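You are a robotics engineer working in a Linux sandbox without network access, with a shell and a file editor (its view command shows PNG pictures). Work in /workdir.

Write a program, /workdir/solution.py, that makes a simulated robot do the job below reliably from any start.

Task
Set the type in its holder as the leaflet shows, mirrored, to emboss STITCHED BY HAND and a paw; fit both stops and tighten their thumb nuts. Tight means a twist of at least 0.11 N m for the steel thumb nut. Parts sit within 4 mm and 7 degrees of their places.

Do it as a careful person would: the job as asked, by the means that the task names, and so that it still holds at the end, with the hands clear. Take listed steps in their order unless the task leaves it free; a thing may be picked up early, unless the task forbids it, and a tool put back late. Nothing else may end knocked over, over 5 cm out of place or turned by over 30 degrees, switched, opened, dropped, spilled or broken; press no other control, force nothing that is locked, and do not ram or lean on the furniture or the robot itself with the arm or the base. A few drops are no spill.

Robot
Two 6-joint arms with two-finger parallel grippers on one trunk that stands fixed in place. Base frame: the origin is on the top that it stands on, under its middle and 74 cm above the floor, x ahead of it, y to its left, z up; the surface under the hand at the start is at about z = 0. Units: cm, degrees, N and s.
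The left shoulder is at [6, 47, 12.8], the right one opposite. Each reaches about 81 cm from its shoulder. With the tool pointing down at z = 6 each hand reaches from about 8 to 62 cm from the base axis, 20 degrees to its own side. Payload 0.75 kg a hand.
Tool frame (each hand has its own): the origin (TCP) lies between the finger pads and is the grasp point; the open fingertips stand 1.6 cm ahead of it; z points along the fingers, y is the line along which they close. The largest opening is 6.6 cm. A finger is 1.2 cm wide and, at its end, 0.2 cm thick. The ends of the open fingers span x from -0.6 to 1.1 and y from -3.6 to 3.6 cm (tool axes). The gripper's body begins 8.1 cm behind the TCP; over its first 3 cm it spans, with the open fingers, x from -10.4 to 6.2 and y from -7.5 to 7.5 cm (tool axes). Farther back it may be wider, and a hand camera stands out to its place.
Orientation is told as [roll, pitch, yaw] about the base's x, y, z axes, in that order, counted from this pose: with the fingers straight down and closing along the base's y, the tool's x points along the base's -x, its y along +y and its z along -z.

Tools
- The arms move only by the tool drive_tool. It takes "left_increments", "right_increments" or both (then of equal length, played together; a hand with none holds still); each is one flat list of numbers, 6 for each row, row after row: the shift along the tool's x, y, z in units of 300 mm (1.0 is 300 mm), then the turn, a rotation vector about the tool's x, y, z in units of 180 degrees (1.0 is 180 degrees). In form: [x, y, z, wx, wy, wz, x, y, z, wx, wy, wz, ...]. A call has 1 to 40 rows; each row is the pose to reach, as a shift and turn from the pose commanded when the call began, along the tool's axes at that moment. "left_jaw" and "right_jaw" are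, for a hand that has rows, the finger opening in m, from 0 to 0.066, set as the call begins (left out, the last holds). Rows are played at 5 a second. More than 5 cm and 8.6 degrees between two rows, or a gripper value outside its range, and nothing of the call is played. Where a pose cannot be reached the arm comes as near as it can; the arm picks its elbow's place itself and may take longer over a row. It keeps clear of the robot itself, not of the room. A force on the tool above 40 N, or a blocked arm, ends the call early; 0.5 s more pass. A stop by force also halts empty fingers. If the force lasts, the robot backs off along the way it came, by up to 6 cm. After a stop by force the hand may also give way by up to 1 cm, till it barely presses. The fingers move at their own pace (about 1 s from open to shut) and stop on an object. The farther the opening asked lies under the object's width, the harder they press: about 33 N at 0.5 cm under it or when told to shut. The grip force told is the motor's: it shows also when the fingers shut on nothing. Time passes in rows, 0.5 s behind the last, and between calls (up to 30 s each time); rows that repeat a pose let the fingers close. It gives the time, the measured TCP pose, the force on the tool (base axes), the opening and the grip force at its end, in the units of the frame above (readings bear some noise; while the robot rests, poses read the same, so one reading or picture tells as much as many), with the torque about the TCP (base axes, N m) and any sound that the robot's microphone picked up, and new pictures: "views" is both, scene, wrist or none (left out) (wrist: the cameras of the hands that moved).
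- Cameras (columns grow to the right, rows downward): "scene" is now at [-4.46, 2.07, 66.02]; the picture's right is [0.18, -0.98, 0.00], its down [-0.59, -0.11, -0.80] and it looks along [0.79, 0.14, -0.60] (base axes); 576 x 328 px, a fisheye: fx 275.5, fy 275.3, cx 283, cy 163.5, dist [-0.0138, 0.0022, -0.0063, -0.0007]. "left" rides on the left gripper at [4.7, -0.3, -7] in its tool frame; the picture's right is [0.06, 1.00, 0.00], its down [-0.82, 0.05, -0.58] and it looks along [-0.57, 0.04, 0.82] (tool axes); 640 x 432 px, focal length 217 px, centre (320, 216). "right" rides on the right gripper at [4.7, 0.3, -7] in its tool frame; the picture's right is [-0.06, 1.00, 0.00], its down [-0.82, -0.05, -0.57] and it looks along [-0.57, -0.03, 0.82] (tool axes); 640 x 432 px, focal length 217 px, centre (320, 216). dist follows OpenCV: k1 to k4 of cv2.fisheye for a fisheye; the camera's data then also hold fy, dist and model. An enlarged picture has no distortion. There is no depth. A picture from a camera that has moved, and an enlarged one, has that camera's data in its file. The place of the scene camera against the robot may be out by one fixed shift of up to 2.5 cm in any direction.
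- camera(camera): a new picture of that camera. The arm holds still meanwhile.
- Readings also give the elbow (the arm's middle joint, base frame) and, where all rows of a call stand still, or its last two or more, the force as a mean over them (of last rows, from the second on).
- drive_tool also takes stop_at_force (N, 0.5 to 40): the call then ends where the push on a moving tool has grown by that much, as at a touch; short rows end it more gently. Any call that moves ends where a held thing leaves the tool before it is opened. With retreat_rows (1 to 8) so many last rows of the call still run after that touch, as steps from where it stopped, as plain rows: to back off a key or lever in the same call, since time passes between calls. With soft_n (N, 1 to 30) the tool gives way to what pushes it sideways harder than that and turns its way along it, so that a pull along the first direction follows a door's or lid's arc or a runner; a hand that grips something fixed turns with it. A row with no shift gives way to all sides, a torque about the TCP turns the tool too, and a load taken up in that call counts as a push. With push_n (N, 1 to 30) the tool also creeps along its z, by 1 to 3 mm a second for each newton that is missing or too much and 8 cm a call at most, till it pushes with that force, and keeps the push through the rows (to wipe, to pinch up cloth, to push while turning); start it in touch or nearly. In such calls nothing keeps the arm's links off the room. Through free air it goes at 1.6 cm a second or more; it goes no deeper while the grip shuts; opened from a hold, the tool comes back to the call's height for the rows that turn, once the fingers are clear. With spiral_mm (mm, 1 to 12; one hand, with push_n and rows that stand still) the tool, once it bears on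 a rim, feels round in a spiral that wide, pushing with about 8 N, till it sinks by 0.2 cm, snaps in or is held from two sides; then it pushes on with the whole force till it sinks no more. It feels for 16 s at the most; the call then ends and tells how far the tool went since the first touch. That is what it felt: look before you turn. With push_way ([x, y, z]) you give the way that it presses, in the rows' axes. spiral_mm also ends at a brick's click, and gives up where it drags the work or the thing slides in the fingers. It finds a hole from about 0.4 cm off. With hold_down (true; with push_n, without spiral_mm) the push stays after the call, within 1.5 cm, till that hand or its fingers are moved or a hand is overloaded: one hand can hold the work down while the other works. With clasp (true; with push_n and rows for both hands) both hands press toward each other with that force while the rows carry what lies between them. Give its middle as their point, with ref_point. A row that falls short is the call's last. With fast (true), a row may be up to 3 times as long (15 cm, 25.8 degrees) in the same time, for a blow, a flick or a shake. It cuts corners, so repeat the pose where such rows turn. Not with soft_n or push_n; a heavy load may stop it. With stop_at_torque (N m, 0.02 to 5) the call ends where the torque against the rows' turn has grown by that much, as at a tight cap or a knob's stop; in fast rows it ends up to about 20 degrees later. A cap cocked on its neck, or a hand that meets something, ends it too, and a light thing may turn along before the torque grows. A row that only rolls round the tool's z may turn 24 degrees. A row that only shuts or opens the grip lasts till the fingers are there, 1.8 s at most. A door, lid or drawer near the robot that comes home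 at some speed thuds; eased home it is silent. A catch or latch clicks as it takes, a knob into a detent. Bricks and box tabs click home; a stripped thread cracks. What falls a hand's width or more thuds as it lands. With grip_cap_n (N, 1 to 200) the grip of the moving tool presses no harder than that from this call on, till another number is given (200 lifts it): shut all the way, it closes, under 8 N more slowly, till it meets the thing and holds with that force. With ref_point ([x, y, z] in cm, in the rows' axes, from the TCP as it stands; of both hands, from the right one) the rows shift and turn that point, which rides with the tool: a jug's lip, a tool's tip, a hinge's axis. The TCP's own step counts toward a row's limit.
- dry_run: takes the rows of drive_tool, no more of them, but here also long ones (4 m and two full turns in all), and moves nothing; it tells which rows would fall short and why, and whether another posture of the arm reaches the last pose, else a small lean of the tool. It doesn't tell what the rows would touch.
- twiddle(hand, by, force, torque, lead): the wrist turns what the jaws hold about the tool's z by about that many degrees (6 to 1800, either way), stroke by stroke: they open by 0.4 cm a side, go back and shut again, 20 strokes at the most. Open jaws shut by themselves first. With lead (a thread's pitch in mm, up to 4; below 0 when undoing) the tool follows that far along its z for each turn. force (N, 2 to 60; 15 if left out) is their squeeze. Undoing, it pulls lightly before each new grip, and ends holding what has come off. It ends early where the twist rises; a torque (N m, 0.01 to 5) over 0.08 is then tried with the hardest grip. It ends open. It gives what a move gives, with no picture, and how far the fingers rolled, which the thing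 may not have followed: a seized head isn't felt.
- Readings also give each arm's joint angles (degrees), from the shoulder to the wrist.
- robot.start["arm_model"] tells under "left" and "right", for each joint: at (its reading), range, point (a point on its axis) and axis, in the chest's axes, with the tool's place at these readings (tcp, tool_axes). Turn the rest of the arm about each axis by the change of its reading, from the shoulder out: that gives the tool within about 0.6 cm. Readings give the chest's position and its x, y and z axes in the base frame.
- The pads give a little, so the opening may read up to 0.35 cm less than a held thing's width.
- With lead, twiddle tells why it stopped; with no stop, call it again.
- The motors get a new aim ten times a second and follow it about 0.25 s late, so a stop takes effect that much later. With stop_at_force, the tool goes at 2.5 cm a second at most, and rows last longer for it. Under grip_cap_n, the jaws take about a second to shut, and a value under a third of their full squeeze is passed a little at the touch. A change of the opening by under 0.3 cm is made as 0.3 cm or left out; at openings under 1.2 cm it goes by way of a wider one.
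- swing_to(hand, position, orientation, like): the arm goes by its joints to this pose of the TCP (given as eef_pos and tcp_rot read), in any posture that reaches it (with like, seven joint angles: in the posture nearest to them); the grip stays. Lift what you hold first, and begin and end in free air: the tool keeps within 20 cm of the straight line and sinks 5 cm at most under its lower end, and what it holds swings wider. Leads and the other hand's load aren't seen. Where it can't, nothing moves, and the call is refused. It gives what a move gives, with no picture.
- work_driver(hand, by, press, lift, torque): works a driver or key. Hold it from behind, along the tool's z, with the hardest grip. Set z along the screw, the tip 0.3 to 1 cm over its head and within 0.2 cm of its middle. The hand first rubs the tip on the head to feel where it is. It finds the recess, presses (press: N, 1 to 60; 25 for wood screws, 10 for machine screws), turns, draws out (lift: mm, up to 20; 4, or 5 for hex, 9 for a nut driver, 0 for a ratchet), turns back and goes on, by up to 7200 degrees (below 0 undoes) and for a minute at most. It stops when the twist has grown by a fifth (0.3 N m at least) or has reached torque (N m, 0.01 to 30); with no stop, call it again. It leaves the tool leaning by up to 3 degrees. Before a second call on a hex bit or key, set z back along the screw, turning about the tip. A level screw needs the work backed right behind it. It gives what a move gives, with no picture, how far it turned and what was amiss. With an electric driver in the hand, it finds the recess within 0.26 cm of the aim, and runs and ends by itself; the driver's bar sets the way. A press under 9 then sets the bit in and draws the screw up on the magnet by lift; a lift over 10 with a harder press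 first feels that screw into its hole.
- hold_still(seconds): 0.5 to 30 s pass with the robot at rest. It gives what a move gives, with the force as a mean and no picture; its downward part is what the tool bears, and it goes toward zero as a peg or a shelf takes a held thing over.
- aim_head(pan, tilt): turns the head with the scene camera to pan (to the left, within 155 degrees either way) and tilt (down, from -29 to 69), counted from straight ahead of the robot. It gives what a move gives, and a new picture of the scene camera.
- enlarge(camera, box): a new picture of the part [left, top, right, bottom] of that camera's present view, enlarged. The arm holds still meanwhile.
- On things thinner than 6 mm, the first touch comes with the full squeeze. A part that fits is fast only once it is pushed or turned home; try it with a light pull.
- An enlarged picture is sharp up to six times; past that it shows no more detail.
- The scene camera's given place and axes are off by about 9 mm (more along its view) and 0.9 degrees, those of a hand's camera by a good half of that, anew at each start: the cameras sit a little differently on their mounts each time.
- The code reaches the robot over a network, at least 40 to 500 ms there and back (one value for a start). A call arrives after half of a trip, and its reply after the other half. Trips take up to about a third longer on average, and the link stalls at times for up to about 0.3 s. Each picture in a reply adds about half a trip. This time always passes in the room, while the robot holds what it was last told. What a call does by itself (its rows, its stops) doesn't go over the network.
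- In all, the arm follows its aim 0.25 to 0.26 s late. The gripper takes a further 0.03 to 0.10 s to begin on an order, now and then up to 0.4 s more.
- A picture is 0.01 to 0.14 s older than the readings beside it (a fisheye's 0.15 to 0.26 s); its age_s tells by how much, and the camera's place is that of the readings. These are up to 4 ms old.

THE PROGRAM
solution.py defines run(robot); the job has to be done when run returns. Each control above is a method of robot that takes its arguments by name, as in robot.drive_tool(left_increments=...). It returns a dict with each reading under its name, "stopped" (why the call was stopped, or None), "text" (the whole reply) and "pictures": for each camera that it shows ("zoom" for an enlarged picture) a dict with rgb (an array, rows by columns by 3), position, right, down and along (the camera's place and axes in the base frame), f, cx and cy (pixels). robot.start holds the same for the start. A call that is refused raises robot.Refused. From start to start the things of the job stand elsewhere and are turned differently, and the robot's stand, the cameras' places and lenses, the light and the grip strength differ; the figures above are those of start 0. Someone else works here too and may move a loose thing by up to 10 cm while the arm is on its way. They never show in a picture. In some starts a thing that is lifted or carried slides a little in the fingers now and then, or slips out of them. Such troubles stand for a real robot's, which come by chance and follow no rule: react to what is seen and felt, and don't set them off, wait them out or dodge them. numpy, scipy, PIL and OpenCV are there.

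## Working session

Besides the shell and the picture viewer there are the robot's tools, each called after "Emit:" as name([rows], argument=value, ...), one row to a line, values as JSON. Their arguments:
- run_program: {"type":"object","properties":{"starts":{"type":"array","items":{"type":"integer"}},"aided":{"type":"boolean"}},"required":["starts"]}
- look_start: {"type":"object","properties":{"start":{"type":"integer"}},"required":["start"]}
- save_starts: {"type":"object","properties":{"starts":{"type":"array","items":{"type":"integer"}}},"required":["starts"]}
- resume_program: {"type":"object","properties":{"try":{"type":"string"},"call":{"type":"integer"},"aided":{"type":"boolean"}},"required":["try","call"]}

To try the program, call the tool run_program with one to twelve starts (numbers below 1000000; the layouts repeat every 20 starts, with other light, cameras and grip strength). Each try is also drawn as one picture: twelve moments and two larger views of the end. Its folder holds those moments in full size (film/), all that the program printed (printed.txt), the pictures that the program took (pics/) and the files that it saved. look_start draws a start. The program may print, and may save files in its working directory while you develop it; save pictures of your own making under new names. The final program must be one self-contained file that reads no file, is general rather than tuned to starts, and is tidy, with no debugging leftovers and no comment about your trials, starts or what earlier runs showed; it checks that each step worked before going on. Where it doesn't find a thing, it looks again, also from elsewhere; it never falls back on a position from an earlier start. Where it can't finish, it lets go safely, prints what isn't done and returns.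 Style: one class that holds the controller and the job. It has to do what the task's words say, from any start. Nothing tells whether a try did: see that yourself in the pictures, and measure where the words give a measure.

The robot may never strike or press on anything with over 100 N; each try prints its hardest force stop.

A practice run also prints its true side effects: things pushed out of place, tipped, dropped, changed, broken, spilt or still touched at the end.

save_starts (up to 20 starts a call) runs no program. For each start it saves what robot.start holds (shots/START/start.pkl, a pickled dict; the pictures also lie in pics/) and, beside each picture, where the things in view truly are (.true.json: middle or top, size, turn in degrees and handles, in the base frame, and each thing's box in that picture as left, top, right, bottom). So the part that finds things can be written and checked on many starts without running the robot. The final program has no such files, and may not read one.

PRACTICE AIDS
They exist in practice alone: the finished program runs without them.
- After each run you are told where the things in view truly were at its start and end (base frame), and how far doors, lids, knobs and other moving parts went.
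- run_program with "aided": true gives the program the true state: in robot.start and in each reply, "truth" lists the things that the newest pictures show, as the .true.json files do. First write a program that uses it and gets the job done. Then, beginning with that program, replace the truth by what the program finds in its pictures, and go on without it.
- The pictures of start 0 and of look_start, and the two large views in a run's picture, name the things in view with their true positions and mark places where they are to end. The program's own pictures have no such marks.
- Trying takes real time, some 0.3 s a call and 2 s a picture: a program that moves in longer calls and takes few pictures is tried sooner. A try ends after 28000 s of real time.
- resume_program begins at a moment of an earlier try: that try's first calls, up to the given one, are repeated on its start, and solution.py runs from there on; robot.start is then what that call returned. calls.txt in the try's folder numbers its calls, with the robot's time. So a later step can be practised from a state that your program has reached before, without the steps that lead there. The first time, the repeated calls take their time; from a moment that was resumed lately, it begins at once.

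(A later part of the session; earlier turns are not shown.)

```bash
cd /workdir; cat src/_head.py src/a_geom.py src/b_models.py
```

```text
"""Set STITCHED / BY HAND and a paw in the type holder, fit both stops and tighten their nuts.

Lengths are in cm and angles in degrees. A pose is a 4 x 4 matrix. A part's own frame has its
origin on its foot and z up; set in the holder, its x points to the end wall and y up the letters.
"""
from types import SimpleNamespace as Record

import cv2
import numpy as np
from scipy.optimize import least_squares
from scipy.spatial import ConvexHull
from scipy.spatial.transform import Rotation


# ---------------------------------------------------------------- rigid motions

def pose(rot=None, at=(0, 0, 0)):
    m = np.eye(4)
    if rot is not None:
        m[:3, :3] = rot
    m[:3, 3] = at
    return m


def shift(x=0., y=0., z=0.):
    return pose(at=(x, y, z))


def twist(v):
    """The pose given by a shift and a rotation vector in radians."""
    return pose(cv2.Rodrigues(np.array(v[3:], float))[0], v[:3])


def untwist(m):
    return np.r_[m[:3, 3], Rotation.from_matrix(m[:3, :3]).as_rotvec()]


def turn(axis, degrees):
    return twist(np.eye(6)[3 + 'xyz'.index(axis)] * np.radians(degrees))


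def inverse(m):
    return pose(m[:3, :3].T, -m[:3, :3].T @ m[:3, 3])


def carry(m, points):
    return np.asarray(points) @ m[:3, :3].T + m[:3, 3]


def heading(m):
    return np.degrees(np.arctan2(m[1, 0] - m[0, 1], m[0, 0] + m[1, 1]))


def level(m, height=0.):
    """The pose that stands upright at this height, with the same place and heading."""
    return shift(*m[:2, 3], height) @ turn('z', heading(m))


def lean(m):
    return np.degrees(np.arccos(np.clip(m[2, 2], -1, 1)))


def spread(xy, z, tilt, yaw, where=np.eye(4)):
    """Covariance of a pose in its own axes, from deviations in the bench's axes."""
    axes = np.kron(np.eye(2), where[:3, :3])
    return axes.T @ np.diag(np.r_[xy, xy, z, np.radians([tilt, tilt, yaw])] ** 2) @ axes


def box(xs, ys, zs):
    return [(x, y, z) for x in xs for y in ys for z in zs]


def ring(x, y, z, radius, count=24):
    angles = np.arange(count) * 2 * np.pi / count
    return [(x + radius * np.cos(a), y + radius * np.sin(a), z) for a in angles]


DOWN = turn('y', 180)


# ---------------------------------------------------------------- edge models

def model(bodies, outlines=()):
    """Convex bodies, and closed lines on level faces, as short edges with their two faces."""
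    edges, hulls = [], []
    for body in bodies:
        hull = ConvexHull(body)
        planes = hull.equations
        hulls.append(np.unique(planes.round(6), axis=0))
        for i, (triangle, others) in enumerate(zip(hull.simplices, hull.neighbors)):
            for k, j in enumerate(others):
                if j > i and planes[i, :3] @ planes[j, :3] < .9999:
                    sharp = planes[i, :3] @ planes[j, :3] < .87
                    edges.append((*hull.points[np.delete(triangle, k)], planes[[i, j]], sharp))
    for line, up in outlines:
        line = np.array(line, float)
        faces = np.array([[0, 0, up, -up * line[0, 2]]] * 2)
        edges += [(a, b, faces, True) for a, b in zip(line, np.roll(line, -1, 0))]
    pieces = []
    for a, b, faces, sharp in edges:
        n = int(np.ceil(np.linalg.norm(b - a) / .8))
        pieces += [(a + (b - a) * k / n, (b - a) / n, faces, sharp) for k in range(n)]
    start, run, faces, sharp = map(np.array, zip(*pieces))
    corners = np.vstack(bodies)
    return Record(start=start, run=run, faces=faces, sharp=sharp, hulls=hulls,
                  bodies=bodies, corners=corners, middle=(corners.min(0) + corners.max(0)) / 2)


def project(view, points):
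    """Pixels of points given in the camera's frame."""
    return points[..., :2] / points[..., 2:] * view.f + view.centre


def hidden(points, eye, hulls):
    """Which points have one of the convex bodies between them and the eye."""
    covered = np.zeros(len(points), bool)
    for planes in hulls:
        near = points @ planes[:, :3].T + planes[:, 3] + .004
        far = planes[:, :3] @ eye + planes[:, 3] + .004
        cut = near / np.where(near == far, 1e-9, near - far)
        enter = np.where((near > 0) & (far <= 0), cut, 0).max(1)
        leave = np.where((near <= 0) & (far > 0), cut, 1).min(1)
        covered |= (enter < leave) & ~((near > 0) & (far > 0)).any(1)
    return covered


def visible_edges(view, shape, where, covers=(), step=10):
    """Points along the edges in sight: place in the model, pixel, direction, length in pixels."""
    seen = inverse(view.camera) @ where
    eye = inverse(seen)[:3, 3]
    front = shape.faces[..., :3] @ eye + shape.faces[..., 3] > 0
    ends = carry(seen, [shape.start, shape.start + shape.run])
    use = (front.any(1) != front.all(1)) | (front.all(1) & shape.sharp)
    use &= ends[..., 2].min(0) > 1.5
    a, b = project(view, ends[:, use])
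    length = np.linalg.norm(b - a, axis=1) + 1e-9
    count = np.clip(np.round(length / step), 1, 30).astype(int)
    edge = np.repeat(np.arange(len(count)), count)
    part = (np.arange(len(edge)) - (np.cumsum(count) - count)[edge] + .5) / count[edge]
    points = shape.start[use][edge] + part[:, None] * shape.run[use][edge]
    pixels = project(view, carry(seen, points))
    keep = ((pixels > 3) & (pixels < np.array(view.rgb.shape[1::-1]) - 3)).all(1)
    keep[keep] = ~hidden(points[keep], eye, shape.hulls)
    for other, place in covers:
        into = inverse(place) @ where
        keep[keep] = ~hidden(carry(into, points[keep]), carry(into, eye), other.hulls)
    edge = edge[keep]
    return points[keep], pixels[keep], ((b - a) / length[:, None])[edge], (length / count)[edge]


def edge_peaks(view, pixels, along, length, reach, blur):
    """The five strongest steps in colour across each edge point: offsets and strengths."""
    if blur not in view.blurred:
        view.blurred[blur] = cv2.GaussianBlur(np.log(view.rgb + np.float32(25)), (0, 0), blur)
    across = along[:, ::-1] * [-1, 1]
    grid = (pixels[:, None, None] - .5
            + np.arange(-reach - 1, reach + 2)[:, None, None] * across[:, None, None]
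            + np.linspace(-.35, .35, 3)[:, None] * (along * length[:, None])[:, None, None])
    grid = grid.reshape(len(pixels), -1, 2).astype(np.float32)
    tone = cv2.remap(view.blurred[blur], grid, None, cv2.INTER_LINEAR, None, cv2.BORDER_REPLICATE)
    tone = tone.reshape(len(pixels), -1, 3, 3).mean(2)
    slope = (tone[:, 2:] - tone[:, :-2]) / 2
    slope = np.sqrt(slope.mean(2) ** 2 + 3 * slope.var(2)) * blur
    a, b, c = slope[:, :-2], slope[:, 1:-1], slope[:, 2:]
    peak = np.where((b > a) & (b >= c), b, 0)
    best = np.argsort(-peak, 1)[:, :5]
    a, b, c, peak = (np.take_along_axis(v, best, 1) for v in (a, b, c, peak))
    offset = best + 1 - reach + np.clip((a - c) / (2 * (a - 2 * b + c) - 1e-9), -.5, .5)
    return offset, peak ** 2 / (peak ** 2 + .02 ** 2), across


def fit(view, shape, guess, prior, covers=(), reach=.4, tries=24):
    """Lay a model's edges on those of a picture, searching `reach` cm round the guess."""
    stiffness = np.linalg.inv(prior)
    where, found = guess, Record(pose=guess, cover=0., support=0., cov=prior, count=0)
    random, widest = np.random.default_rng(0), None
    for stage in range(3):
        points, pixels, along, length = visible_edges(view, shape, where, covers)
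        if len(points) < 8:
            break
        seen = inverse(view.camera) @ where
        local = carry(seen, points)
        widest = widest or np.clip(reach * view.f / np.median(local[:, 2]), 5, 70)
        window = int(widest * (4 / widest) ** (stage / 2) + .5)
        sharpness = max(1., window / 7)
        offset, strength, across = edge_peaks(
            view, pixels, along, length, window, max(1, int(sharpness / 2)))
        pull = np.c_[across, -(across * local[:, :2]).sum(1) / local[:, 2]]
        pull = (pull * view.f / local[:, 2:]) @ seen[:3, :3]
        pull = np.c_[pull, np.cross(points, pull)]
        share = np.minimum(length / 10, 1) / 3
        moved = untwist(inverse(guess) @ where)
        scatter = np.linalg.inv(stiffness + pull.T @ pull / len(pull) / (window / 2.5) ** 2)
        moves = random.normal(size=(tries // (1 + 2 * stage) + 1, 6)) @ np.linalg.cholesky(scatter).T
        moves[0] = 0
        outer = (pull[:, :, None] * pull[:, None]).reshape(-1, 36)
        for sigma in [*np.geomspace(max(window / 3, sharpness), sharpness, 7), sharpness]:
            miss = offset - (moves @ pull.T)[..., None]
            match = strength * np.exp(-miss ** 2 / (2 * sigma ** 2))
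            total = match.sum(2)
            weight = share * total / (total + .3) / sigma ** 2
            normal = (weight @ outer).reshape(-1, 6, 6) + stiffness
            drive = (weight * (match * miss).sum(2) / (total + 1e-9)) @ pull
            moves += np.linalg.solve(normal, (drive - (moves + moved) @ stiffness)[..., None])[..., 0]
        match = match.max(2)
        strain = (((moves + moved) @ stiffness) * (moves + moved)).sum(1)
        k = np.argmax(np.log1p(match / .3) @ share - strain / 2)
        where = where @ twist(moves[k])
        found = Record(pose=where, cover=match[k] @ share / share.sum(), support=match[k] @ share,
                       cov=np.linalg.inv(normal[k]), count=len(points))
    return found


def search(view, shape, guesses, prior, covers=(), reach=.4, tries=24):
    """The best of the fits from several guesses."""
    return max((fit(view, shape, guess, prior, covers, reach, tries) for guess in guesses),
               key=lambda found: found.cover)


def rectify(view, plane, half, scale):
    """The picture as it falls on a pose's x-y plane, `half` cm each way, `scale` pixels a cm."""
    seen = inverse(view.camera) @ plane
    size = np.round(2 * scale * np.array(half)).astype(int)
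    lens = np.array([[view.f, 0, view.centre[0] - .5], [0, view.f, view.centre[1] - .5], [0, 0, 1]])
    grid = np.array([[1, 0, (1 - size[0]) / 2], [0, 1, (1 - size[1]) / 2], [0, 0, scale]])
    fine = int(np.clip(view.f / seen[2, 3] / scale + .5, 1, 5))
    finer = np.array([[1, 0, (1 - fine) / 2], [0, 1, (1 - fine) / 2], [0, 0, fine]])
    flat = cv2.warpPerspective(view.rgb, lens @ seen[:3, [0, 1, 3]] @ grid @ finer,
                               tuple(size * fine), flags=cv2.INTER_LINEAR | cv2.WARP_INVERSE_MAP)
    return cv2.resize(flat, tuple(size), interpolation=cv2.INTER_AREA)


def on_plane(view, pixels, height):
    """Where the rays through these pixels meet a level plane."""
    pixels = np.atleast_2d(pixels)
    rays = np.c_[(pixels - view.centre) / view.f, np.ones(len(pixels))] @ view.camera[:3, :3].T
    eye = view.camera[:3, 3]
    return eye + rays * (height - eye[2]) / np.minimum(rays[:, 2:], -1e-3)


def depth(shape, where, points):
    """How far the nearest of the points lies outside a model; below zero it is inside."""
    local = carry(inverse(where), points)
    return min((local @ planes[:, :3].T + planes[:, 3]).max(1).min() for planes in shape.hulls)


def distance(a, b):
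    """The distance between two points as seen from above."""
    return np.hypot(a[0] - b[0], a[1] - b[1])


# ---------------------------------------------------------------- the things of the job

ROWS = ((2.2, ('S', 'T', 'I', 'T', 'C', 'H', 'E', 'D')),
        (-2.2, ('B', 'Y', 'space', 'H', 'A', 'N', 'D', 'paw')))
WIDTHS = dict(S=1.5, T=1.5, I=1.0, C=1.6, H=1.6, E=1.4, D=1.6, B=1.4, Y=1.5, A=1.6, N=1.6,
              paw=1.6, space=.8)
# The mirrored letters as they stand on the type, in tenths of a mm; a bar parts two outlines.
LETTERS = dict(
    S='-33,-72 -53,-57 -61,-38 -61,-24 -56,-10 -37,7 6,18 17,23 24,30 25,41 17,50 -1,53 -21,48 '
      '-30,34 -57,39 -54,51 -43,65 -28,73 -3,76 30,71 47,58 53,47 54,25 41,4 26,-5 -21,-18 '
      '-29,-25 -31,-34 -27,-45 -12,-51 9,-51 19,-48 28,-40 33,-30 60,-35 58,-47 45,-63 27,-73 0,-76',
    T='-14,-75 -14,51 -60,51 -60,75 60,75 60,51 14,51 14,-75',
    I='-16,-75 -16,75 16,75 16,-75',
    C='-23,-73 -49,-58 -64,-33 -40,-23 -31,-39 -18,-48 -3,-51 18,-45 29,-33 36,-12 36,11 31,31 '
      '20,45 -3,52 -22,47 -38,28 -63,35 -52,56 -36,69 -16,75 10,75 36,66 52,51 60,37 65,15 '
      '65,-14 57,-41 37,-64 13,-74',
    H='-65,-75 -65,75 -33,75 -33,15 33,15 33,75 65,75 65,-75 33,-75 33,-11 -33,-11 -33,-75',
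    E='-55,-75 -55,-51 27,-51 27,-12 -45,-12 -45,12 27,12 27,50 -51,50 -51,75 55,75 55,-75',
    D='-36,-63 -56,-40 -64,-16 -64,19 -52,47 -34,64 -15,72 2,75 65,75 65,-75 -5,-75 | '
      '-5,-49 10,-51 34,-51 34,50 5,50 -10,46 -25,34 -34,5 -31,-21 -21,-39',
    B='-37,-68 -50,-55 -56,-36 -54,-18 -42,-2 -28,4 -39,12 -46,22 -48,46 -34,68 -15,75 55,75 '
      '55,-75 -13,-75 | -19,23 -4,15 29,15 29,52 -3,52 -19,45 -22,33 | '
      '-25,-44 -7,-51 29,-51 29,-8 -2,-8 -20,-12 -29,-27',
    Y='-14,-75 -14,-14 -60,75 -31,75 0,13 31,75 60,75 14,-14 14,-75',
    A='-65,-75 -17,75 17,75 65,-75 37,-75 24,-37 -24,-37 -37,-75 | 18,-12 0,49 -18,-12',
    N='-65,-75 -65,75 -37,75 -37,-38 28,75 65,75 65,-75 37,-75 37,38 -28,-75')
PAW = ((0, -.3, .39), (-.2, .5, .17), (.2, .5, .17), (-.51, .15, .16), (.51, .15, .16))
GLYPHS, PLAIN = [*LETTERS, 'paw'], (1.0, 1.4, 1.5, 1.6)
SHOULDER, FACE, SPACE_TOP, STOP_TOP, NUT_TOP = 2.15, 2.3, 1.9, 1.0, 1.2
BED, RAIL_TOP, WALL, STUD, STUD_TOP = .8, 1.6, 8.14, -7.19, 2.7
BOARD_TOP = .8
TIP = 1.6


def slug(width, height):
    """The body of a piece of type, with its bevelled foot."""
    x = width / 2
    return box((-x, x), (-1, 1), (.15, height)) + box((.1 - x, x - .1), (-.9, .9), (0,))


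def glyph(kind):
    if kind == 'paw':
        return [np.array(ring(x, y, FACE, radius, 12)) for x, y, radius in PAW]
    return [np.array([[*map(int, point.split(',')), 100 * FACE] for point in line.split()]) / 100
            for line in LETTERS[kind].split('|')]


def part_models():
    shapes = {kind: model([slug(WIDTHS[kind], SHOULDER)], [(line, 1) for line in glyph(kind)])
              for kind in GLYPHS}
    shapes.update({width: model([slug(width, SHOULDER)]) for width in PLAIN})
    shapes['space'] = model([slug(WIDTHS['space'], SPACE_TOP)])
    side = [(-.99, .52), (-.93, .74), (-.77, .9), (-.55, .96), (3.31, .96), (3.38, .89)]
    shapes['stop'] = model([[(x, k * y, z) for x, y in side for k in (-1, 1) for z in (0, STOP_TOP)]],
                           [(ring(0, 0, z, .345, 16), up) for z, up in ((0, -1), (STOP_TOP, 1))])
    shapes['nut'] = model([ring(0, 0, 0, .95) + ring(0, 0, NUT_TOP, .95)],
                          [(ring(0, 0, z, .38), up) for z, up in ((0, -1), (NUT_TOP, 1))])
    return shapes


def holder_model():
    length, width = 9.33, 4.58
    bodies = [box((-length, length), (-width, width), (0, BED)),
              box((WALL, length), (-width, width), (BED, RAIL_TOP))]
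    for a, b in ((-width, -3.24), (-1.16, 1.16), (3.24, width)):
        bodies.append(box((-4.5, WALL), (a, b), (BED, RAIL_TOP - .2))
                      + box((-4.5, WALL), (a + .11, b - .11), (RAIL_TOP,)))
    for y, _ in ROWS:
        bodies.append(ring(STUD, y, BED, .3, 16) + ring(STUD, y, STUD_TOP - .09, .3, 16)
                      + ring(STUD, y, STUD_TOP, .21, 16))
    return model(bodies)


def finger_section(gap, rise, side):
    """The corners of a finger's cross-section, `rise` above its tip, in the tool's frame."""
    return box((-.25 - .363 * rise, .75 + .187 * rise),
               (side * (gap / 2 + .1 * rise), side * (gap / 2 + .157 + .468 * rise)), (TIP - rise,))


def finger_model(gap):
    """Both fingers; only the edges near their tips are straight enough to be fitted."""
    shape = model([finger_section(gap, 0, side) + finger_section(gap, 7, side) for side in (-1, 1)])
    tips = shape.start[:, 2] + shape.run[:, 2] / 2 > TIP - 3
    shape.start, shape.run, shape.faces = shape.start[tips], shape.run[tips], shape.faces[tips]
    shape.sharp = np.zeros(tips.sum(), bool)
    return shape


PARTS = part_models()
HOLDER = holder_model()
BOARD = model([box((-13.5, 13.5), (-12.5, 12.5), (0, BOARD_TOP))])
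LEAFLET = model([box((0, 18), (-21.3, 21.3), (0,)) + box((17,), (-21.3, 21.3), (33,))])
MAT_HUES = (-.19, -.17)
BENCH, BENCH_HALF, CHART_SCALE = np.array([35., 0.]), np.array([25., 56.]), 5
```

```bash
cd /workdir; cat src/b2_see.py src/b3_know.py
```

```text
# ---------------------------------------------------------------- colours

def hues(rgb, cast=0.):
    """Red and blue against green, as logarithms, less the camera's colour cast."""
    tone = np.log(cv2.GaussianBlur(rgb, (0, 0), .8) + np.float32(5))
    return np.moveaxis(tone[..., ::2] - tone[..., 1:2] - np.float32(cast), 2, 0)


def colour_cast(rgb):
    """What a camera adds to the hues, judged by the green mat."""
    red, blue = hues(rgb)[:, rgb.max(2) > 60]
    mat = (red < np.percentile(red, 10) + .1) & (blue < .1)
    return np.median([red[mat], blue[mat]], axis=1) - MAT_HUES


def chart(views, height, judge):
    """A map of the bench at a height: the mean over the pictures of a verdict on the hues."""
    total = count = 0
    for view in views:
        flat = rectify(view, shift(*BENCH, height), BENCH_HALF, CHART_SCALE)
        seen = cv2.erode((flat.max(2) > 60).astype(np.uint8), np.ones((3, 3)))
        total, count = total + seen * judge(*hues(flat, view.cast)), count + seen
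    return (total / np.maximum(count, 1)).astype(np.float32)


def best_rectangle(evidence, size, yaws):
    """The level pose of the rectangle that gathers the most evidence on a chart."""
    reach = int(np.hypot(*size) / 2 * CHART_SCALE) + 1
    y, x = np.mgrid[-reach:reach + 1, -reach:reach + 1] / CHART_SCALE
    options = []
    for yaw in yaws:
        c, s = np.cos(np.radians(yaw)), np.sin(np.radians(yaw))
        inside = np.minimum(size[0] / 2 - abs(c * x + s * y), size[1] / 2 - abs(c * y - s * x))
        kernel = np.clip(inside * CHART_SCALE + .5, 0, 1)
        _, score, _, at = cv2.minMaxLoc(cv2.filter2D(evidence, -1, kernel, borderType=0))
        options.append((score, yaw, at))
    _, yaw, at = max(options)
    return shift(*(np.add(at, .5) / CHART_SCALE + BENCH - BENCH_HALF)) @ turn('z', yaw)


def outline(view, corners):
    """The convex outline that these points have in a picture."""
    local = carry(inverse(view.camera), corners)
    local[:, 2] = np.maximum(local[:, 2], 1)
    return cv2.convexHull(project(view, local).astype(np.float32))[:, 0]


def blank(mask, view, corners, margin):
    """Clear a mask where a convex thing shows, and `margin` pixels round it."""
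    line = [np.round(outline(view, corners) - .5).astype(np.int32)]
    cv2.fillPoly(mask, line, 0)
    cv2.polylines(mask, line, True, 0, 2 * int(margin) + 1)


def metal(view):
    """Which pixels are neither mat nor wood."""
    red, blue = hues(view.rgb, view.cast)
    light = cv2.GaussianBlur(view.rgb, (0, 0), .8)
    mat = (red < -.1) & (blue > -.45) & (blue < .03)
    wood = (red > .06) & (blue > -.55) & (blue < -.15)
    wood &= light[..., 0] > .45 * np.percentile(light[..., 0], 90)
    glare = (light[..., 0] > 247) & (light[..., 2] < 250) & (blue > -.55)
    return (~(mat | wood | glare)).astype(np.uint8)


# ---------------------------------------------------------------- telling the parts apart

def stencil(kind, yaw):
    """A piece of type from above, a pixel a mm: its bright letter, and the face round it."""
    x = WIDTHS[kind] / 2 - .05
    layers = []
    for lines in (glyph(kind), [[(x, .95, 0), (-x, .95, 0), (-x, -.95, 0), (x, -.95, 0)]]):
        fine = np.zeros((108, 108), np.float32)
        lines = [np.round(carry(turn('z', yaw), line)[:, :2] * 640 + 856).astype(np.int32) for line in lines]
        cv2.fillPoly(fine, lines, 1, shift=4)
        layers.append(cv2.resize(fine, (27, 27), interpolation=cv2.INTER_AREA))
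    ink, face = cv2.GaussianBlur(layers[0], (0, 0), .7).ravel(), (layers[1] > .6).ravel()
    ink = face * (ink - ink[face].mean())
    return ink / np.linalg.norm(ink), face / face.sum()


STENCIL_KEYS = [(kind, yaw) for kind in GLYPHS for yaw in range(0, 360, 6)]
STENCILS = np.float32([stencil(*key) for key in STENCIL_KEYS]).transpose(1, 2, 0)


def letter_guesses(view, top):
    """The likeliest letters whose face lies near a point: likeness, kind and pose."""
    flat = cv2.GaussianBlur(rectify(view, shift(*top), (2.55, 2.55), 10)[..., 0].astype(np.float32), (0, 0), .6)
    patches = np.lib.stride_tricks.sliding_window_view(flat, (27, 27)).reshape(-1, 27 * 27)
    ink, face = STENCILS
    variance = patches ** 2 @ face - (patches @ face) ** 2
    likeness = patches @ ink / np.sqrt((np.maximum(variance, 0) + 25) * (face > 0).sum(0))
    best = likeness.max(0).reshape(len(GLYPHS), -1)
    guesses = []
    for k in np.argsort(-best.max(1))[:3]:
        key = k * best.shape[1] + best[k].argmax()
        kind, yaw = STENCIL_KEYS[key]
        row, column = divmod(likeness[:, key].argmax(), 25)
        place = top + [(column - 12) / 10, (row - 12) / 10, -FACE]
        guesses.append((best[k].max(), kind, shift(*place) @ turn('z', yaw)))
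    return guesses


def attitudes(kind):
    """Ways in which a part may lie, as rotations; in groups, the first leaning, the others resting."""
    abouts = {'stop': range(0, 360, 45), 'nut': [0]}.get(kind, (0, 45, 90))
    angles = range(15, 91, 15) if kind in ('stop', 'nut') else range(60 if kind in PLAIN else 15, 181, 15)
    tips = [(about, angle) for about in abouts for angle in angles if angle < 180 or about == 0]
    tips += [(0, 0)] * (kind not in PLAIN)
    resting = [[(about, angle)] for about, angle in tips if about % 90 == 0 and angle % 90 == 0]
    leaning = [tip for tip in tips if [tip] not in resting]
    return [np.array([(turn('z', yaw) @ turn('x', angle) @ turn('z', about))[:3, :3]
                      for about, angle in group for yaw in range(0, 360, 8)]) for group in [leaning] + resting]


ATTITUDES = {kind: attitudes(kind) for kind in PARTS if kind not in GLYPHS}


def blob(mask, pixel, size):
    """The patch of a mask that lies nearest to a pixel, rid of lines thinner than `size`."""
    disc = cv2.getStructuringElement(cv2.MORPH_ELLIPSE, (int(size) | 1,) * 2)
    mask = cv2.morphologyEx(mask.astype(np.uint8), cv2.MORPH_OPEN, disc)
    lines = cv2.findContours(mask, cv2.RETR_EXTERNAL, cv2.CHAIN_APPROX_NONE)[0]
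    lines = [line for line in lines if cv2.contourArea(line) > 4 * size ** 2]
    nearness = [cv2.pointPolygonTest(line, tuple(map(float, pixel)), True) for line in lines]
    return lines[np.argmax(nearness)][:, 0] + .5 if lines and max(nearness) > -3 * size else None


def outline_guesses(view, line, kind, ground):
    """Poses in which a part would have this outline: misfit, kind, pose and whether it rests."""
    shape, eye = PARTS[kind], view.camera[:3, 3]
    middle = on_plane(view, line.mean(0), ground + .9)[0] - eye
    rays = on_plane(view, line, ground) - eye
    rim = rays * (middle @ middle / (rays @ middle))[:, None] - middle
    across = np.array(ring(0, 0, 0, 1))[:, :2] @ np.linalg.svd(middle[None])[2][1:]
    guesses = []
    for group, turns in enumerate(ATTITUDES[kind]):
        corners = (shape.corners - shape.middle) @ turns.transpose(0, 2, 1)
        miss = (rim @ across.T).max(0) - (corners @ across.T).max(1)
        slide = miss @ across * 2 / len(across)
        misfit = np.sqrt(((miss - slide @ across.T) ** 2).mean(1))
        for _ in range(30 if kind == 'nut' else 4 if group else 6):
            k = misfit.argmin()
            if np.isfinite(misfit[k]):
                way = middle + slide[k]
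                place = eye + way * (ground * (group > 0) - corners[k, :, 2].min() - eye[2]) / way[2]
                guesses.append((misfit[k], kind, pose(turns[k], place - turns[k] @ shape.middle), group > 0))
            alike = abs(turns[:, :, 2] @ turns[k, :, 2]) if kind == 'nut' else (turns * turns[k]).sum((1, 2)) / 3
            misfit[alike > .93] = np.inf
    return guesses


def overlap(view, line, corners):
    """How well a thing's outline and a patch's agree, from 0 to 1."""
    a, b = cv2.convexHull(line.astype(np.float32)), outline(view, corners)
    both = cv2.intersectConvexConvex(a, b)[0]
    return both / (cv2.contourArea(a) + cv2.contourArea(b) - both)


def letter_options(view, point, covers):
    """The letters that may stand at a point, upright or leaning, with their scores."""
    for likeness, kind, guess in letter_guesses(view, point + [0, 0, FACE / 2]):
        for yaw in () if likeness < .6 else (0, 180) if kind in 'SH' else (0,):
            start = guess @ turn('z', yaw)
            tipped = [start @ shift(z=FACE) @ turn(axis, angle) @ shift(z=-FACE)
                      for axis in 'xy' for angle in (-20, 20)]
            for rests, starts in ((True, [start]), (False, tipped)):
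                found = search(view, PARTS[kind], starts, spread(.3, .5, 1 if rests else 12, 5), covers, .3)
                yield Record(kind=kind, pose=found.pose, rests=rests,
                             score=found.cover + .12 * rests + likeness - .8)


def plain_options(view, point, ground, covers):
    """The parts that show no letter and may lie at a point, by the colour there, with their scores."""
    pixel = project(view, carry(inverse(view.camera), point))
    size = .35 * view.f / np.linalg.norm(point - view.camera[:3, 3])
    red, blue = hues(cv2.GaussianBlur(view.rgb, (0, 0), 1.2), view.cast)
    brass = blue < np.where(red < .03, -.35, -.49)
    steel = (abs(red) < .1) & (blue > -.2) & (view.rgb[..., 1] > .55 * np.median(view.rgb[..., 1]))
    if blob(blue > .15, pixel, size) is not None:
        kinds, mask, weight = ['stop'], metal(view), 1
    elif blob(blue < -.7, pixel, size) is not None:
        kinds, mask, weight = ['space', *PLAIN], brass, 2.5
    elif blob(steel, pixel, size) is not None:
        kinds, mask, weight = ['nut'], metal(view), .5
    else:
        return
    mask = mask.astype(np.uint8)
    for shape, where in covers:
        for body in shape.bodies:
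            blank(mask, view, carry(where, body), size / 4)
    line = blob(mask, pixel, size)
    guesses = [] if line is None else [g for kind in kinds for g in outline_guesses(view, line, kind, ground)]
    for _, kind, guess, rests in sorted(guesses, key=lambda g: g[0] - .05 * g[3])[:40]:
        found = fit(view, PARTS[kind], guess, spread(.3, .4, 1 if rests else 12, 6, guess), covers, .4)
        agreement = overlap(view, line, carry(found.pose, PARTS[kind].corners))
        yield Record(kind=kind, pose=found.pose, rests=rests, cover=found.cover, agreement=agreement,
                     score=found.cover + .12 * rests + weight * (agreement - .9) + .25 * (kind == 'nut'))


def recognise(view, point, ground, covers=()):
    """The part that a close-up shows at a point, with its pose and a score; None if there is none."""
    point = on_plane(view, project(view, carry(inverse(view.camera), point)), ground + 1)[0]
    options = list(letter_options(view, point, covers))
    if max([option.score for option in options], default=0) < .8:
        options += plain_options(view, point, ground, covers)
    view.options = options
    return max(options, key=lambda option: option.score, default=None)


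def centre(part):
    return carry(part.pose, PARTS[part.kind].middle)
```

```bash
cd /workdir; cat src/c_arm.py src/d_calibrate.py src/e_survey.py
```

```text
JOINTS = [0, 1, 3, 4, 5, 6]


class Typesetter:
    """The controller of both arms, what their cameras have seen, and the job."""

    def __init__(self, robot):
        self.robot = robot
        self.arms = [self.make_arm('left', 1), self.make_arm('right', -1)]
        self.take(robot.start)
        self.holder = None
        self.sightings = []

    # ------------------------------------------------------------ kinematics

    def make_arm(self, name, side):
        start = self.robot.start
        spec, picture = start['arm_model'][name], start['pictures'][name]
        chest = np.array(start['chest position'])
        axes = np.array(spec['axis'])[JOINTS]
        camera = Rotation.from_matrix(np.c_[picture['right'], picture['down'], picture['along']])
        return Record(
            name=name, side=side, rest=np.array(spec['at'])[JOINTS],
            limits=np.array(spec['range'])[JOINTS].T,
            points=np.array(spec['point'])[JOINTS] + chest,
            axes=axes / np.linalg.norm(axes, axis=1)[:, None],
            tool=pose(Rotation.from_matrix(np.transpose(spec['tool_axes'])).as_matrix(),
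                      spec['tcp'] + chest),
            lens=Record(f=picture['f'], centre=np.array([picture['cx'], picture['cy']]),
                        size=np.array(picture['rgb'].shape[1::-1])),
            mount=inverse(self.read_pose(start, name)) @ pose(camera.as_matrix(), picture['position']),
            zero=np.zeros(6), way=np.ones(6), bias=np.zeros(6), slack=np.ones(6),
            cast=np.zeros(2), aim=None, in_step=False, jaw=6.6, load=None)

    @staticmethod
    def read_pose(reply, name):
        rot = Rotation.from_euler('xyz', reply[name + '_tcp_rot'], degrees=True).as_matrix()
        return pose(rot, reply[name + '_eef_pos']) @ DOWN

    @staticmethod
    def forward(arm, angles):
        """The tool's pose at these joint angles, and its motion for a degree of each joint."""
        chain, axes, points = np.eye(4), [], []
        for axis, point, angle in zip(arm.axes, arm.points, np.radians(angles - arm.rest)):
            axes.append(chain[:3, :3] @ axis)
            points.append(carry(chain, point))
            rot = cv2.Rodrigues(axis * angle)[0]
            chain = chain @ pose(rot, point - rot @ point)
        tool = chain @ arm.tool
        return tool, np.radians(np.c_[np.cross(axes, tool[:3, 3] - points), axes].T)

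    def solve(self, arm, goal, angles):
        """Joint angles near the given ones that bring the tool to the goal, or None."""
        for _ in range(25):
            tool, motion = self.forward(arm, angles)
            miss = np.r_[goal[:3, 3] - tool[:3, 3], untwist(goal @ inverse(tool))[3:]]
            if np.abs(miss).max() < 2e-4:
                return angles
            step = np.linalg.lstsq(motion, miss, rcond=1e-9)[0]
            angles = angles + step * min(1, 20 / np.abs(step).max())
        return None

    def posture(self, arm, goal):
        """The elbow-up joint angles for a pose, well inside the joints' ranges, or None."""
        wrist = carry(goal, (0, 0, -20)) - arm.points[1]
        if not 15 < np.linalg.norm(wrist) < 60.2:
            return None
        waist = -arm.side * np.degrees(np.arctan2(wrist[1], wrist[0]))
        roll = waist + arm.side * heading(goal @ DOWN)
        angles = self.solve(arm, goal, np.array([waist, 10, 90, 0, 80, roll]))
        if angles is None:
            return None
        angles[5] = (angles[5] + 180) % 360 - 180
        inside = (angles - arm.zero > arm.limits[0] + 5) & (angles - arm.zero < arm.limits[1] - 5)
        return angles if inside.all() and angles[4] > 15 else None

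    def take(self, reply):
        """Note where a reply says that the arms are."""
        for arm in self.arms:
            rounded = np.array(reply[arm.name + '_joint angles'])[JOINTS]
            exact = self.solve(arm, self.read_pose(reply, arm.name), rounded)
            arm.read = exact if exact is not None and np.abs(exact - rounded).max() < .5 else rounded
            arm.gap = reply[arm.name + '_finger_gap']
        return reply

    def tool(self, arm):
        return self.forward(arm, arm.read + arm.zero)[0]

    # ------------------------------------------------------------ motion

    def lag(self, arm, angles):
        """How far each joint rests from its command: sag under gravity, and friction's dead band."""
        tool = self.forward(arm, angles)[0]
        out = np.linalg.norm((carry(tool, (0, 0, -15)) - arm.points[1])[:2])
        sag = np.array([0, .029 * out, .3, 0, 0, 0])
        band = np.array([.18, .3 + .018 * out, .48, .2, .32, .2])
        return sag + arm.bias - arm.way * band * arm.slack

    def swing(self, arm, angles):
        """Go through free air by an absolute command, after which the commanded pose is known."""
        aim = angles - arm.zero
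        goal = self.forward(arm, aim)[0] @ DOWN
        self.take(self.robot.swing_to(
            hand=arm.name, position=goal[:3, 3].tolist(), like=np.insert(aim, 2, 0).tolist(),
            orientation=Rotation.from_matrix(goal[:3, :3]).as_euler('xyz', degrees=True).tolist()))
        arm.aim, arm.in_step, arm.bias = aim, True, np.zeros(6)

    def line(self, arm, angles, goal, pace):
        """Joint angles, row by row, that ease the tool along a straight line to the goal."""
        end = self.posture(arm, goal)
        if end is None:
            raise RuntimeError('a pose is out of reach')
        start = self.forward(arm, angles)[0]
        length = max(np.linalg.norm(goal[:3, 3] - start[:3, 3]) / pace,
                     np.abs(end - angles).max() / (2 * pace + 2))
        count = int(np.ceil(length + min(length, 1)))
        steps = np.minimum(np.minimum(np.arange(count) + 1, count - np.arange(count)), 2)
        path = []
        for part in np.cumsum(steps)[:-1] / steps.sum():
            guess = angles + part * (end - angles)
            between = self.forward(arm, guess)[0]
            between[:3, 3] = start[:3, 3] + part * (goal[:3, 3] - start[:3, 3])
            exact = self.solve(arm, between, guess)
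            path.append(guess if exact is None else exact)
        return path + [end]

    def move(self, arm, *goals, pace=3.8, jaw=None, touching=False):
        """Lead the tool through these poses, commanding each joint across its dead band."""
        first = last = arm.read + arm.zero
        path = [first]
        for goal in goals:
            path += self.line(arm, path[-1], goal, pace)
        aims = [arm.aim]
        for angles in path[1:]:
            turning = np.abs(angles - last) > .04
            arm.way = np.where(turning, np.sign(angles - last), arm.way)
            last = np.where(turning, angles, last)
            aim = angles - arm.zero - self.lag(arm, angles)
            row = untwist(inverse(self.forward(arm, aims[-1])[0]) @ self.forward(arm, aim)[0])
            pieces = int(max(np.linalg.norm(row[:3]) / 4.8, np.linalg.norm(row[3:]) / .145)) + 1
            aims += list(np.linspace(aims[-1], aim, pieces + 1)[1:])
        self.play(arm, aims[1:], jaw)
        if not touching:
            miss = np.clip(arm.read + arm.zero - path[-1], -.6, .6) * (np.abs(path[-1] - first) > .25)
            arm.bias += .5 * miss
            arm.slack = np.clip(arm.slack - .1 * miss * arm.way, .6, 1.5)

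    def play(self, arm, aims, jaw=None, **options):
        """Send joint commands as rows of the tool."""
        if jaw is not None:
            arm.jaw = jaw
        for k in range(0, len(aims), 40):
            origin = inverse(self.forward(arm, arm.aim)[0])
            rows = [untwist(origin @ self.forward(arm, aim)[0]) / np.repeat([30, np.pi], 3)
                    for aim in aims[k:k + 40]]
            reply = self.take(self.robot.drive_tool(**options, **{
                arm.name + '_increments': np.ravel(rows).tolist(), arm.name + '_jaw': arm.jaw / 100}))
            arm.aim = aims[k:k + 40][-1]
            if reply['stopped']:
                arm.aim, arm.in_step = arm.read.copy(), False
                raise RuntimeError('the %s arm was stopped: %s' % (arm.name, reply['stopped']))

    def set_jaw(self, arm, opening, **options):
        self.play(arm, [arm.aim], opening, **options)

    def settle(self, arm, goal, tolerance, tries=2):
        """Move again while the tool rests farther than this from its goal."""
        for _ in range(tries):
            if np.linalg.norm((self.tool(arm) - goal)[:3, 3]) > tolerance:
                self.move(arm, goal)

    # ------------------------------------------------------------ pictures

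    def camera(self, arm):
        return self.tool(arm) @ arm.mount

    def picture(self, arm, middle=None, zoom=1.):
        """A picture of the hand's camera, enlarged round a pixel if one is given."""
        if middle is None or zoom < 1.15:
            taken = self.robot.camera(camera=arm.name)['pictures'][arm.name]
        else:
            half = arm.lens.size / 2 / min(zoom, 6)
            middle = np.clip(middle, half, arm.lens.size - half)
            taken = self.robot.enlarge(
                camera=arm.name, box=[int(round(v)) for v in (*(middle - half), *(middle + half))])
            taken = taken['pictures']['zoom']
        return Record(rgb=taken['rgb'], f=taken['f'], centre=np.array([taken['cx'], taken['cy']]),
                      camera=self.camera(arm), cast=arm.cast, blurred={})

    def close_up(self, arm, point, span):
        """A picture that shows about `span` cm round a point."""
        local = carry(inverse(self.camera(arm)), point)
        pixels = span * arm.lens.f * np.linalg.norm(local) / local[2] ** 2
        return self.picture(arm, project(arm.lens, local), arm.lens.size[1] / pixels)

    def overlook(self, arm, point, height, yaw=0., back=0.):
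        """A reachable tool pose whose camera sees the point from this height, clear of the fingers."""
        inward = (arm.points[1] - point) * [1, 1, 0]
        inward /= np.linalg.norm(inward)
        for extra in range(0, 30, 3):
            eye = point + [0, 0, height] + (back + extra) * inward
            hand = turn('z', yaw) @ DOWN
            ray, want = hand[:3, :3] @ [-.17, 0, .985], (point - eye) / np.linalg.norm(point - eye)
            hand = twist(np.r_[0, 0, 0, np.cross(ray, want)]) @ hand
            hand[:3, 3] = eye - hand[:3, :3] @ arm.mount[:3, 3]
            if self.posture(arm, hand) is not None and self.clearance(arm, hand, 6.6) > 1.5:
                return hand
        raise RuntimeError('there is no way to look at %s' % np.round(point))

    # ------------------------------------------------------------ calibration

    def calibrate_mount(self, arm):
        """Find where the camera truly sits on the hand from the outlines of the fingers."""
        lever = np.eye(6)
        lever[:3, :3] = lever[3:, 3:] = arm.mount[:3, :3]
        lever[:3, 3:] = np.cross(arm.mount[:3, 3], arm.mount[:3, :3].T).T
        looseness = lever @ np.diag([.5, .5, .7, .01, .01, .01]) ** 2 @ lever.T
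        looks = []
        for jaw, zoom, reach in ((6.6, 1, .8), (6.6, 2, .3), (4.2, 3, .2), (2.2, 3, .2), (3.2, 2, .1)):
            if jaw != arm.jaw:
                self.set_jaw(arm, jaw)
                self.take(self.robot.hold_still(seconds=.5))
            view = self.picture(arm, arm.lens.centre, zoom)
            if zoom == 1:
                arm.cast = colour_cast(view.rgb[:len(view.rgb) // 2])
            view.camera, view.rgb = np.eye(4), np.minimum(view.rgb, 110)
            looks.append((view, finger_model(arm.gap), reach))
        for offset in [np.zeros(3), *np.random.default_rng(0).normal(0, (.4, .4, .7), (40, 3))]:
            hand, prior, covers = shift(*offset) @ inverse(arm.mount), looseness, []
            for view, fingers, reach in looks:
                found = fit(view, fingers, hand, prior, reach=reach, tries=60)
                hand, prior, covers = found.pose, 1.5 * found.cov, covers + [found.cover]
            if np.mean(covers) > .75:
                arm.mount = inverse(hand)
                return
        raise RuntimeError('the %s camera does not make out its fingers' % arm.name)

    def spot_holder(self, arm):
        """Find the holder anywhere in front of the robot, and which way round it lies."""
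        evidence = chart([self.picture(arm)], 1.2, lambda red, blue: np.sign(blue + .1))
        evidence[:, int((47 - BENCH[0] + BENCH_HALF[0]) * CHART_SCALE):] = 0
        guess = best_rectangle(evidence, (19, 9.4), range(0, 180, 5))
        found = search(self.close_up(arm, guess[:3, 3], 24), HOLDER,
                       [guess @ turn('z', yaw) @ shift(x) for yaw in (0, 180) for x in (-1.2, 0, 1.2)],
                       spread(1., 1., 3, 4), self.covers(arm), 1.5, 150)
        if found.cover < .4:
            raise RuntimeError('the holder is not to be seen')
        self.holder = level(found.pose)

    def sight(self, sighting, doubt):
        """Measure the holder in a kept picture, starting from the present calibration."""
        arm, view = sighting.arm, sighting.view
        hand = self.forward(arm, sighting.read + arm.zero)[0]
        view.camera = hand @ arm.mount
        found = search(view, HOLDER, [self.holder @ shift(doubt * x) for x in (-1.2, 0, 1.2)],
                       doubt ** 2 * spread(1., 1., 3, 4), [(finger_model(6.6), hand)], 1.5 * doubt, 100)
        sighting.seen = inverse(view.camera) @ found.pose
        error = 4 * found.cov + spread(.06, .06, .12, .12)
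        sighting.weight = np.linalg.cholesky(np.linalg.inv(error)).T * (found.cover > .4)

    def adjust_zeros(self):
        """Find the joints' zero errors that best explain all sightings of the holder."""
        def misses(x):
            zeros, holder = {'left': x[:6], 'right': x[6:12]}, shift(*x[12:14]) @ turn('z', x[14])
            out = [x[:12] / np.tile([1.2, .6, .6, 2.5, 1.5, 2.5], 2)]
            for s in self.sightings:
                camera = self.forward(s.arm, s.read + zeros[s.arm.name])[0] @ s.arm.mount
                out.append(s.weight @ untwist(inverse(camera @ s.seen) @ holder))
            return np.concatenate(out)

        x = np.r_[self.arms[0].zero, self.arms[1].zero, self.holder[:2, 3], heading(self.holder)]
        result = least_squares(misses, x, loss='soft_l1', f_scale=2, max_nfev=15)
        self.arms[0].zero, self.arms[1].zero = result.x[:6], result.x[6:12]
        self.holder = shift(*result.x[12:14]) @ turn('z', result.x[14])

    def calibrate_joints(self, arm):
        """Look at the holder from all round to learn by how much the joints' readings are off."""
        views = ((26, 0, 0), (18, -60, 0), (18, 60, 0), (17, 0, 14), (30, 40, 18), (17, -40, 9))
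        sightings = []
        for (height, yaw, back), doubt in zip(views, (1, 1, .7, .4, .4, .4)):
            self.move(arm, self.overlook(arm, self.holder[:3, 3] + [0, 0, 1], height, yaw, back))
            sightings.append(Record(arm=arm, read=arm.read, view=self.close_up(arm, self.holder[:3, 3], 21)))
            self.sight(sightings[-1], doubt)
            self.sightings.append(sightings[-1])
            self.adjust_zeros()
        for doubt in (.4, .25):
            for sighting in sightings:
                self.sight(sighting, doubt)
            self.adjust_zeros()

    # ------------------------------------------------------------ what stands where

    def covers(self, arm):
        """What hides things from a hand's camera: the fingers and their load."""
        hand = self.tool(arm)
        held = [(PARTS[arm.load.kind], hand @ inverse(arm.load.grip))] if arm.load else []
        return [(finger_model(arm.gap), hand)] + held

    def things(self, but=None):
        """The model and the pose of all that stands on the bench."""
        loose = [(PARTS[part.kind], part.pose) for part in self.parts if part is not but]
        fitted = [(PARTS[place.kind], self.holder @ place.found) for place in self.places
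                  if place.found is not None and place is not but]
        return [(HOLDER, self.holder)] + self.furniture + loose + fitted

    def ground(self, point):
        """The height of the top under a point: that of a board, or of the mat."""
        return BOARD_TOP * any(shape is BOARD and depth(shape, where, [(*point[:2], .4)]) < .1
                               for shape, where in self.furniture)

    def map_furniture(self, views):
        """Find the leaflet's stand and the two boards in the survey's pictures."""
        evidence = chart(views, 0, lambda red, blue: 1. * (blue > -.1) - (red < -.09))
        evidence[:, :int((45 - BENCH[0] + BENCH_HALF[0]) * CHART_SCALE)] = -1
        self.furniture = [(LEAFLET, best_rectangle(evidence, (3, 42), np.arange(-10, 10, .5)) @ shift(-1.5))]
        evidence = chart(views, BOARD_TOP, lambda red, blue: 1. * (red > 0) * (blue < -.12) - (red < -.08) * (blue < 0))
        for side in (1, -1):
            half = evidence * (side * (np.arange(len(evidence)) - len(evidence) / 2) > 0)[:, None]
            board = best_rectangle(half, (27, 25), range(-20, 21))
            for view in views:
                if side * view.camera[1, 3] > 0 and view.camera[0, 3] > board[0, 3]:
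                    board = level(fit(view, BOARD, board, spread(.3, .01, .01, .5), reach=.5).pose)
            self.furniture.append((BOARD, board))

    def examine(self, arm, point):
        """Recognise what lies at a point, if the camera has the whole of it in sight."""
        view, covers = self.close_up(arm, point, 7), self.covers(arm)
        covers += [(shape, where) for shape, where in self.things() if shape is not BOARD and (
            shape is HOLDER or shape is LEAFLET or 1.5 < distance(carry(where, shape.middle), point) < 6)]
        part = recognise(view, point, self.ground(point), covers)
        if part is None or part.score < .6:
            return None
        corners = carry(part.pose, PARTS[part.kind].corners)
        pixels = outline(view, corners)
        into = inverse(covers[0][1])
        if (pixels < 0).any() or (pixels > view.rgb.shape[1::-1]).any() or hidden(
                carry(into, corners), carry(into, view.camera[:3, 3]), covers[0][0].hulls).mean() > .1:
            return None
        return part

    def scan(self, arm, view, near=None):
        """Note the parts in a picture that are not known yet, or only those near a point."""
        mask = metal(view)
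        scale = view.f / view.camera[2, 3]
        doubtful = [part.pose for part in self.parts if part.score < .8]
        for shape, where in self.things() + self.covers(arm):
            for body in () if shape is BOARD or any(where is other for other in doubtful) else shape.bodies:
                blank(mask, view, carry(where, body), .4 * scale)
        mask = cv2.morphologyEx(mask, cv2.MORPH_OPEN, np.ones((int(.2 * scale) + 1,) * 2))
        for _ in range(20):
            _, density, _, pixel = cv2.minMaxLoc(cv2.GaussianBlur(mask.astype(np.float32), (0, 0), .5 * scale))
            if density < .25:
                return
            cv2.circle(mask, pixel, int(scale), 0, -1)
            point = on_plane(view, pixel, 1.4)[0]
            if not (8 < point[0] < 60 and abs(point[1]) < 56) or near is not None and distance(point, near) > 7:
                continue
            part = self.examine(arm, point)
            if part is not None:
                blank(mask, view, carry(part.pose, PARTS[part.kind].corners), .4 * scale)
                same = [other for other in self.parts if distance(centre(other), centre(part)) < 1.4]
                self.parts = [other for other in self.parts if all(other is not one for one in same)]
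                self.parts.append(max(same + [part], key=lambda one: one.score))
```

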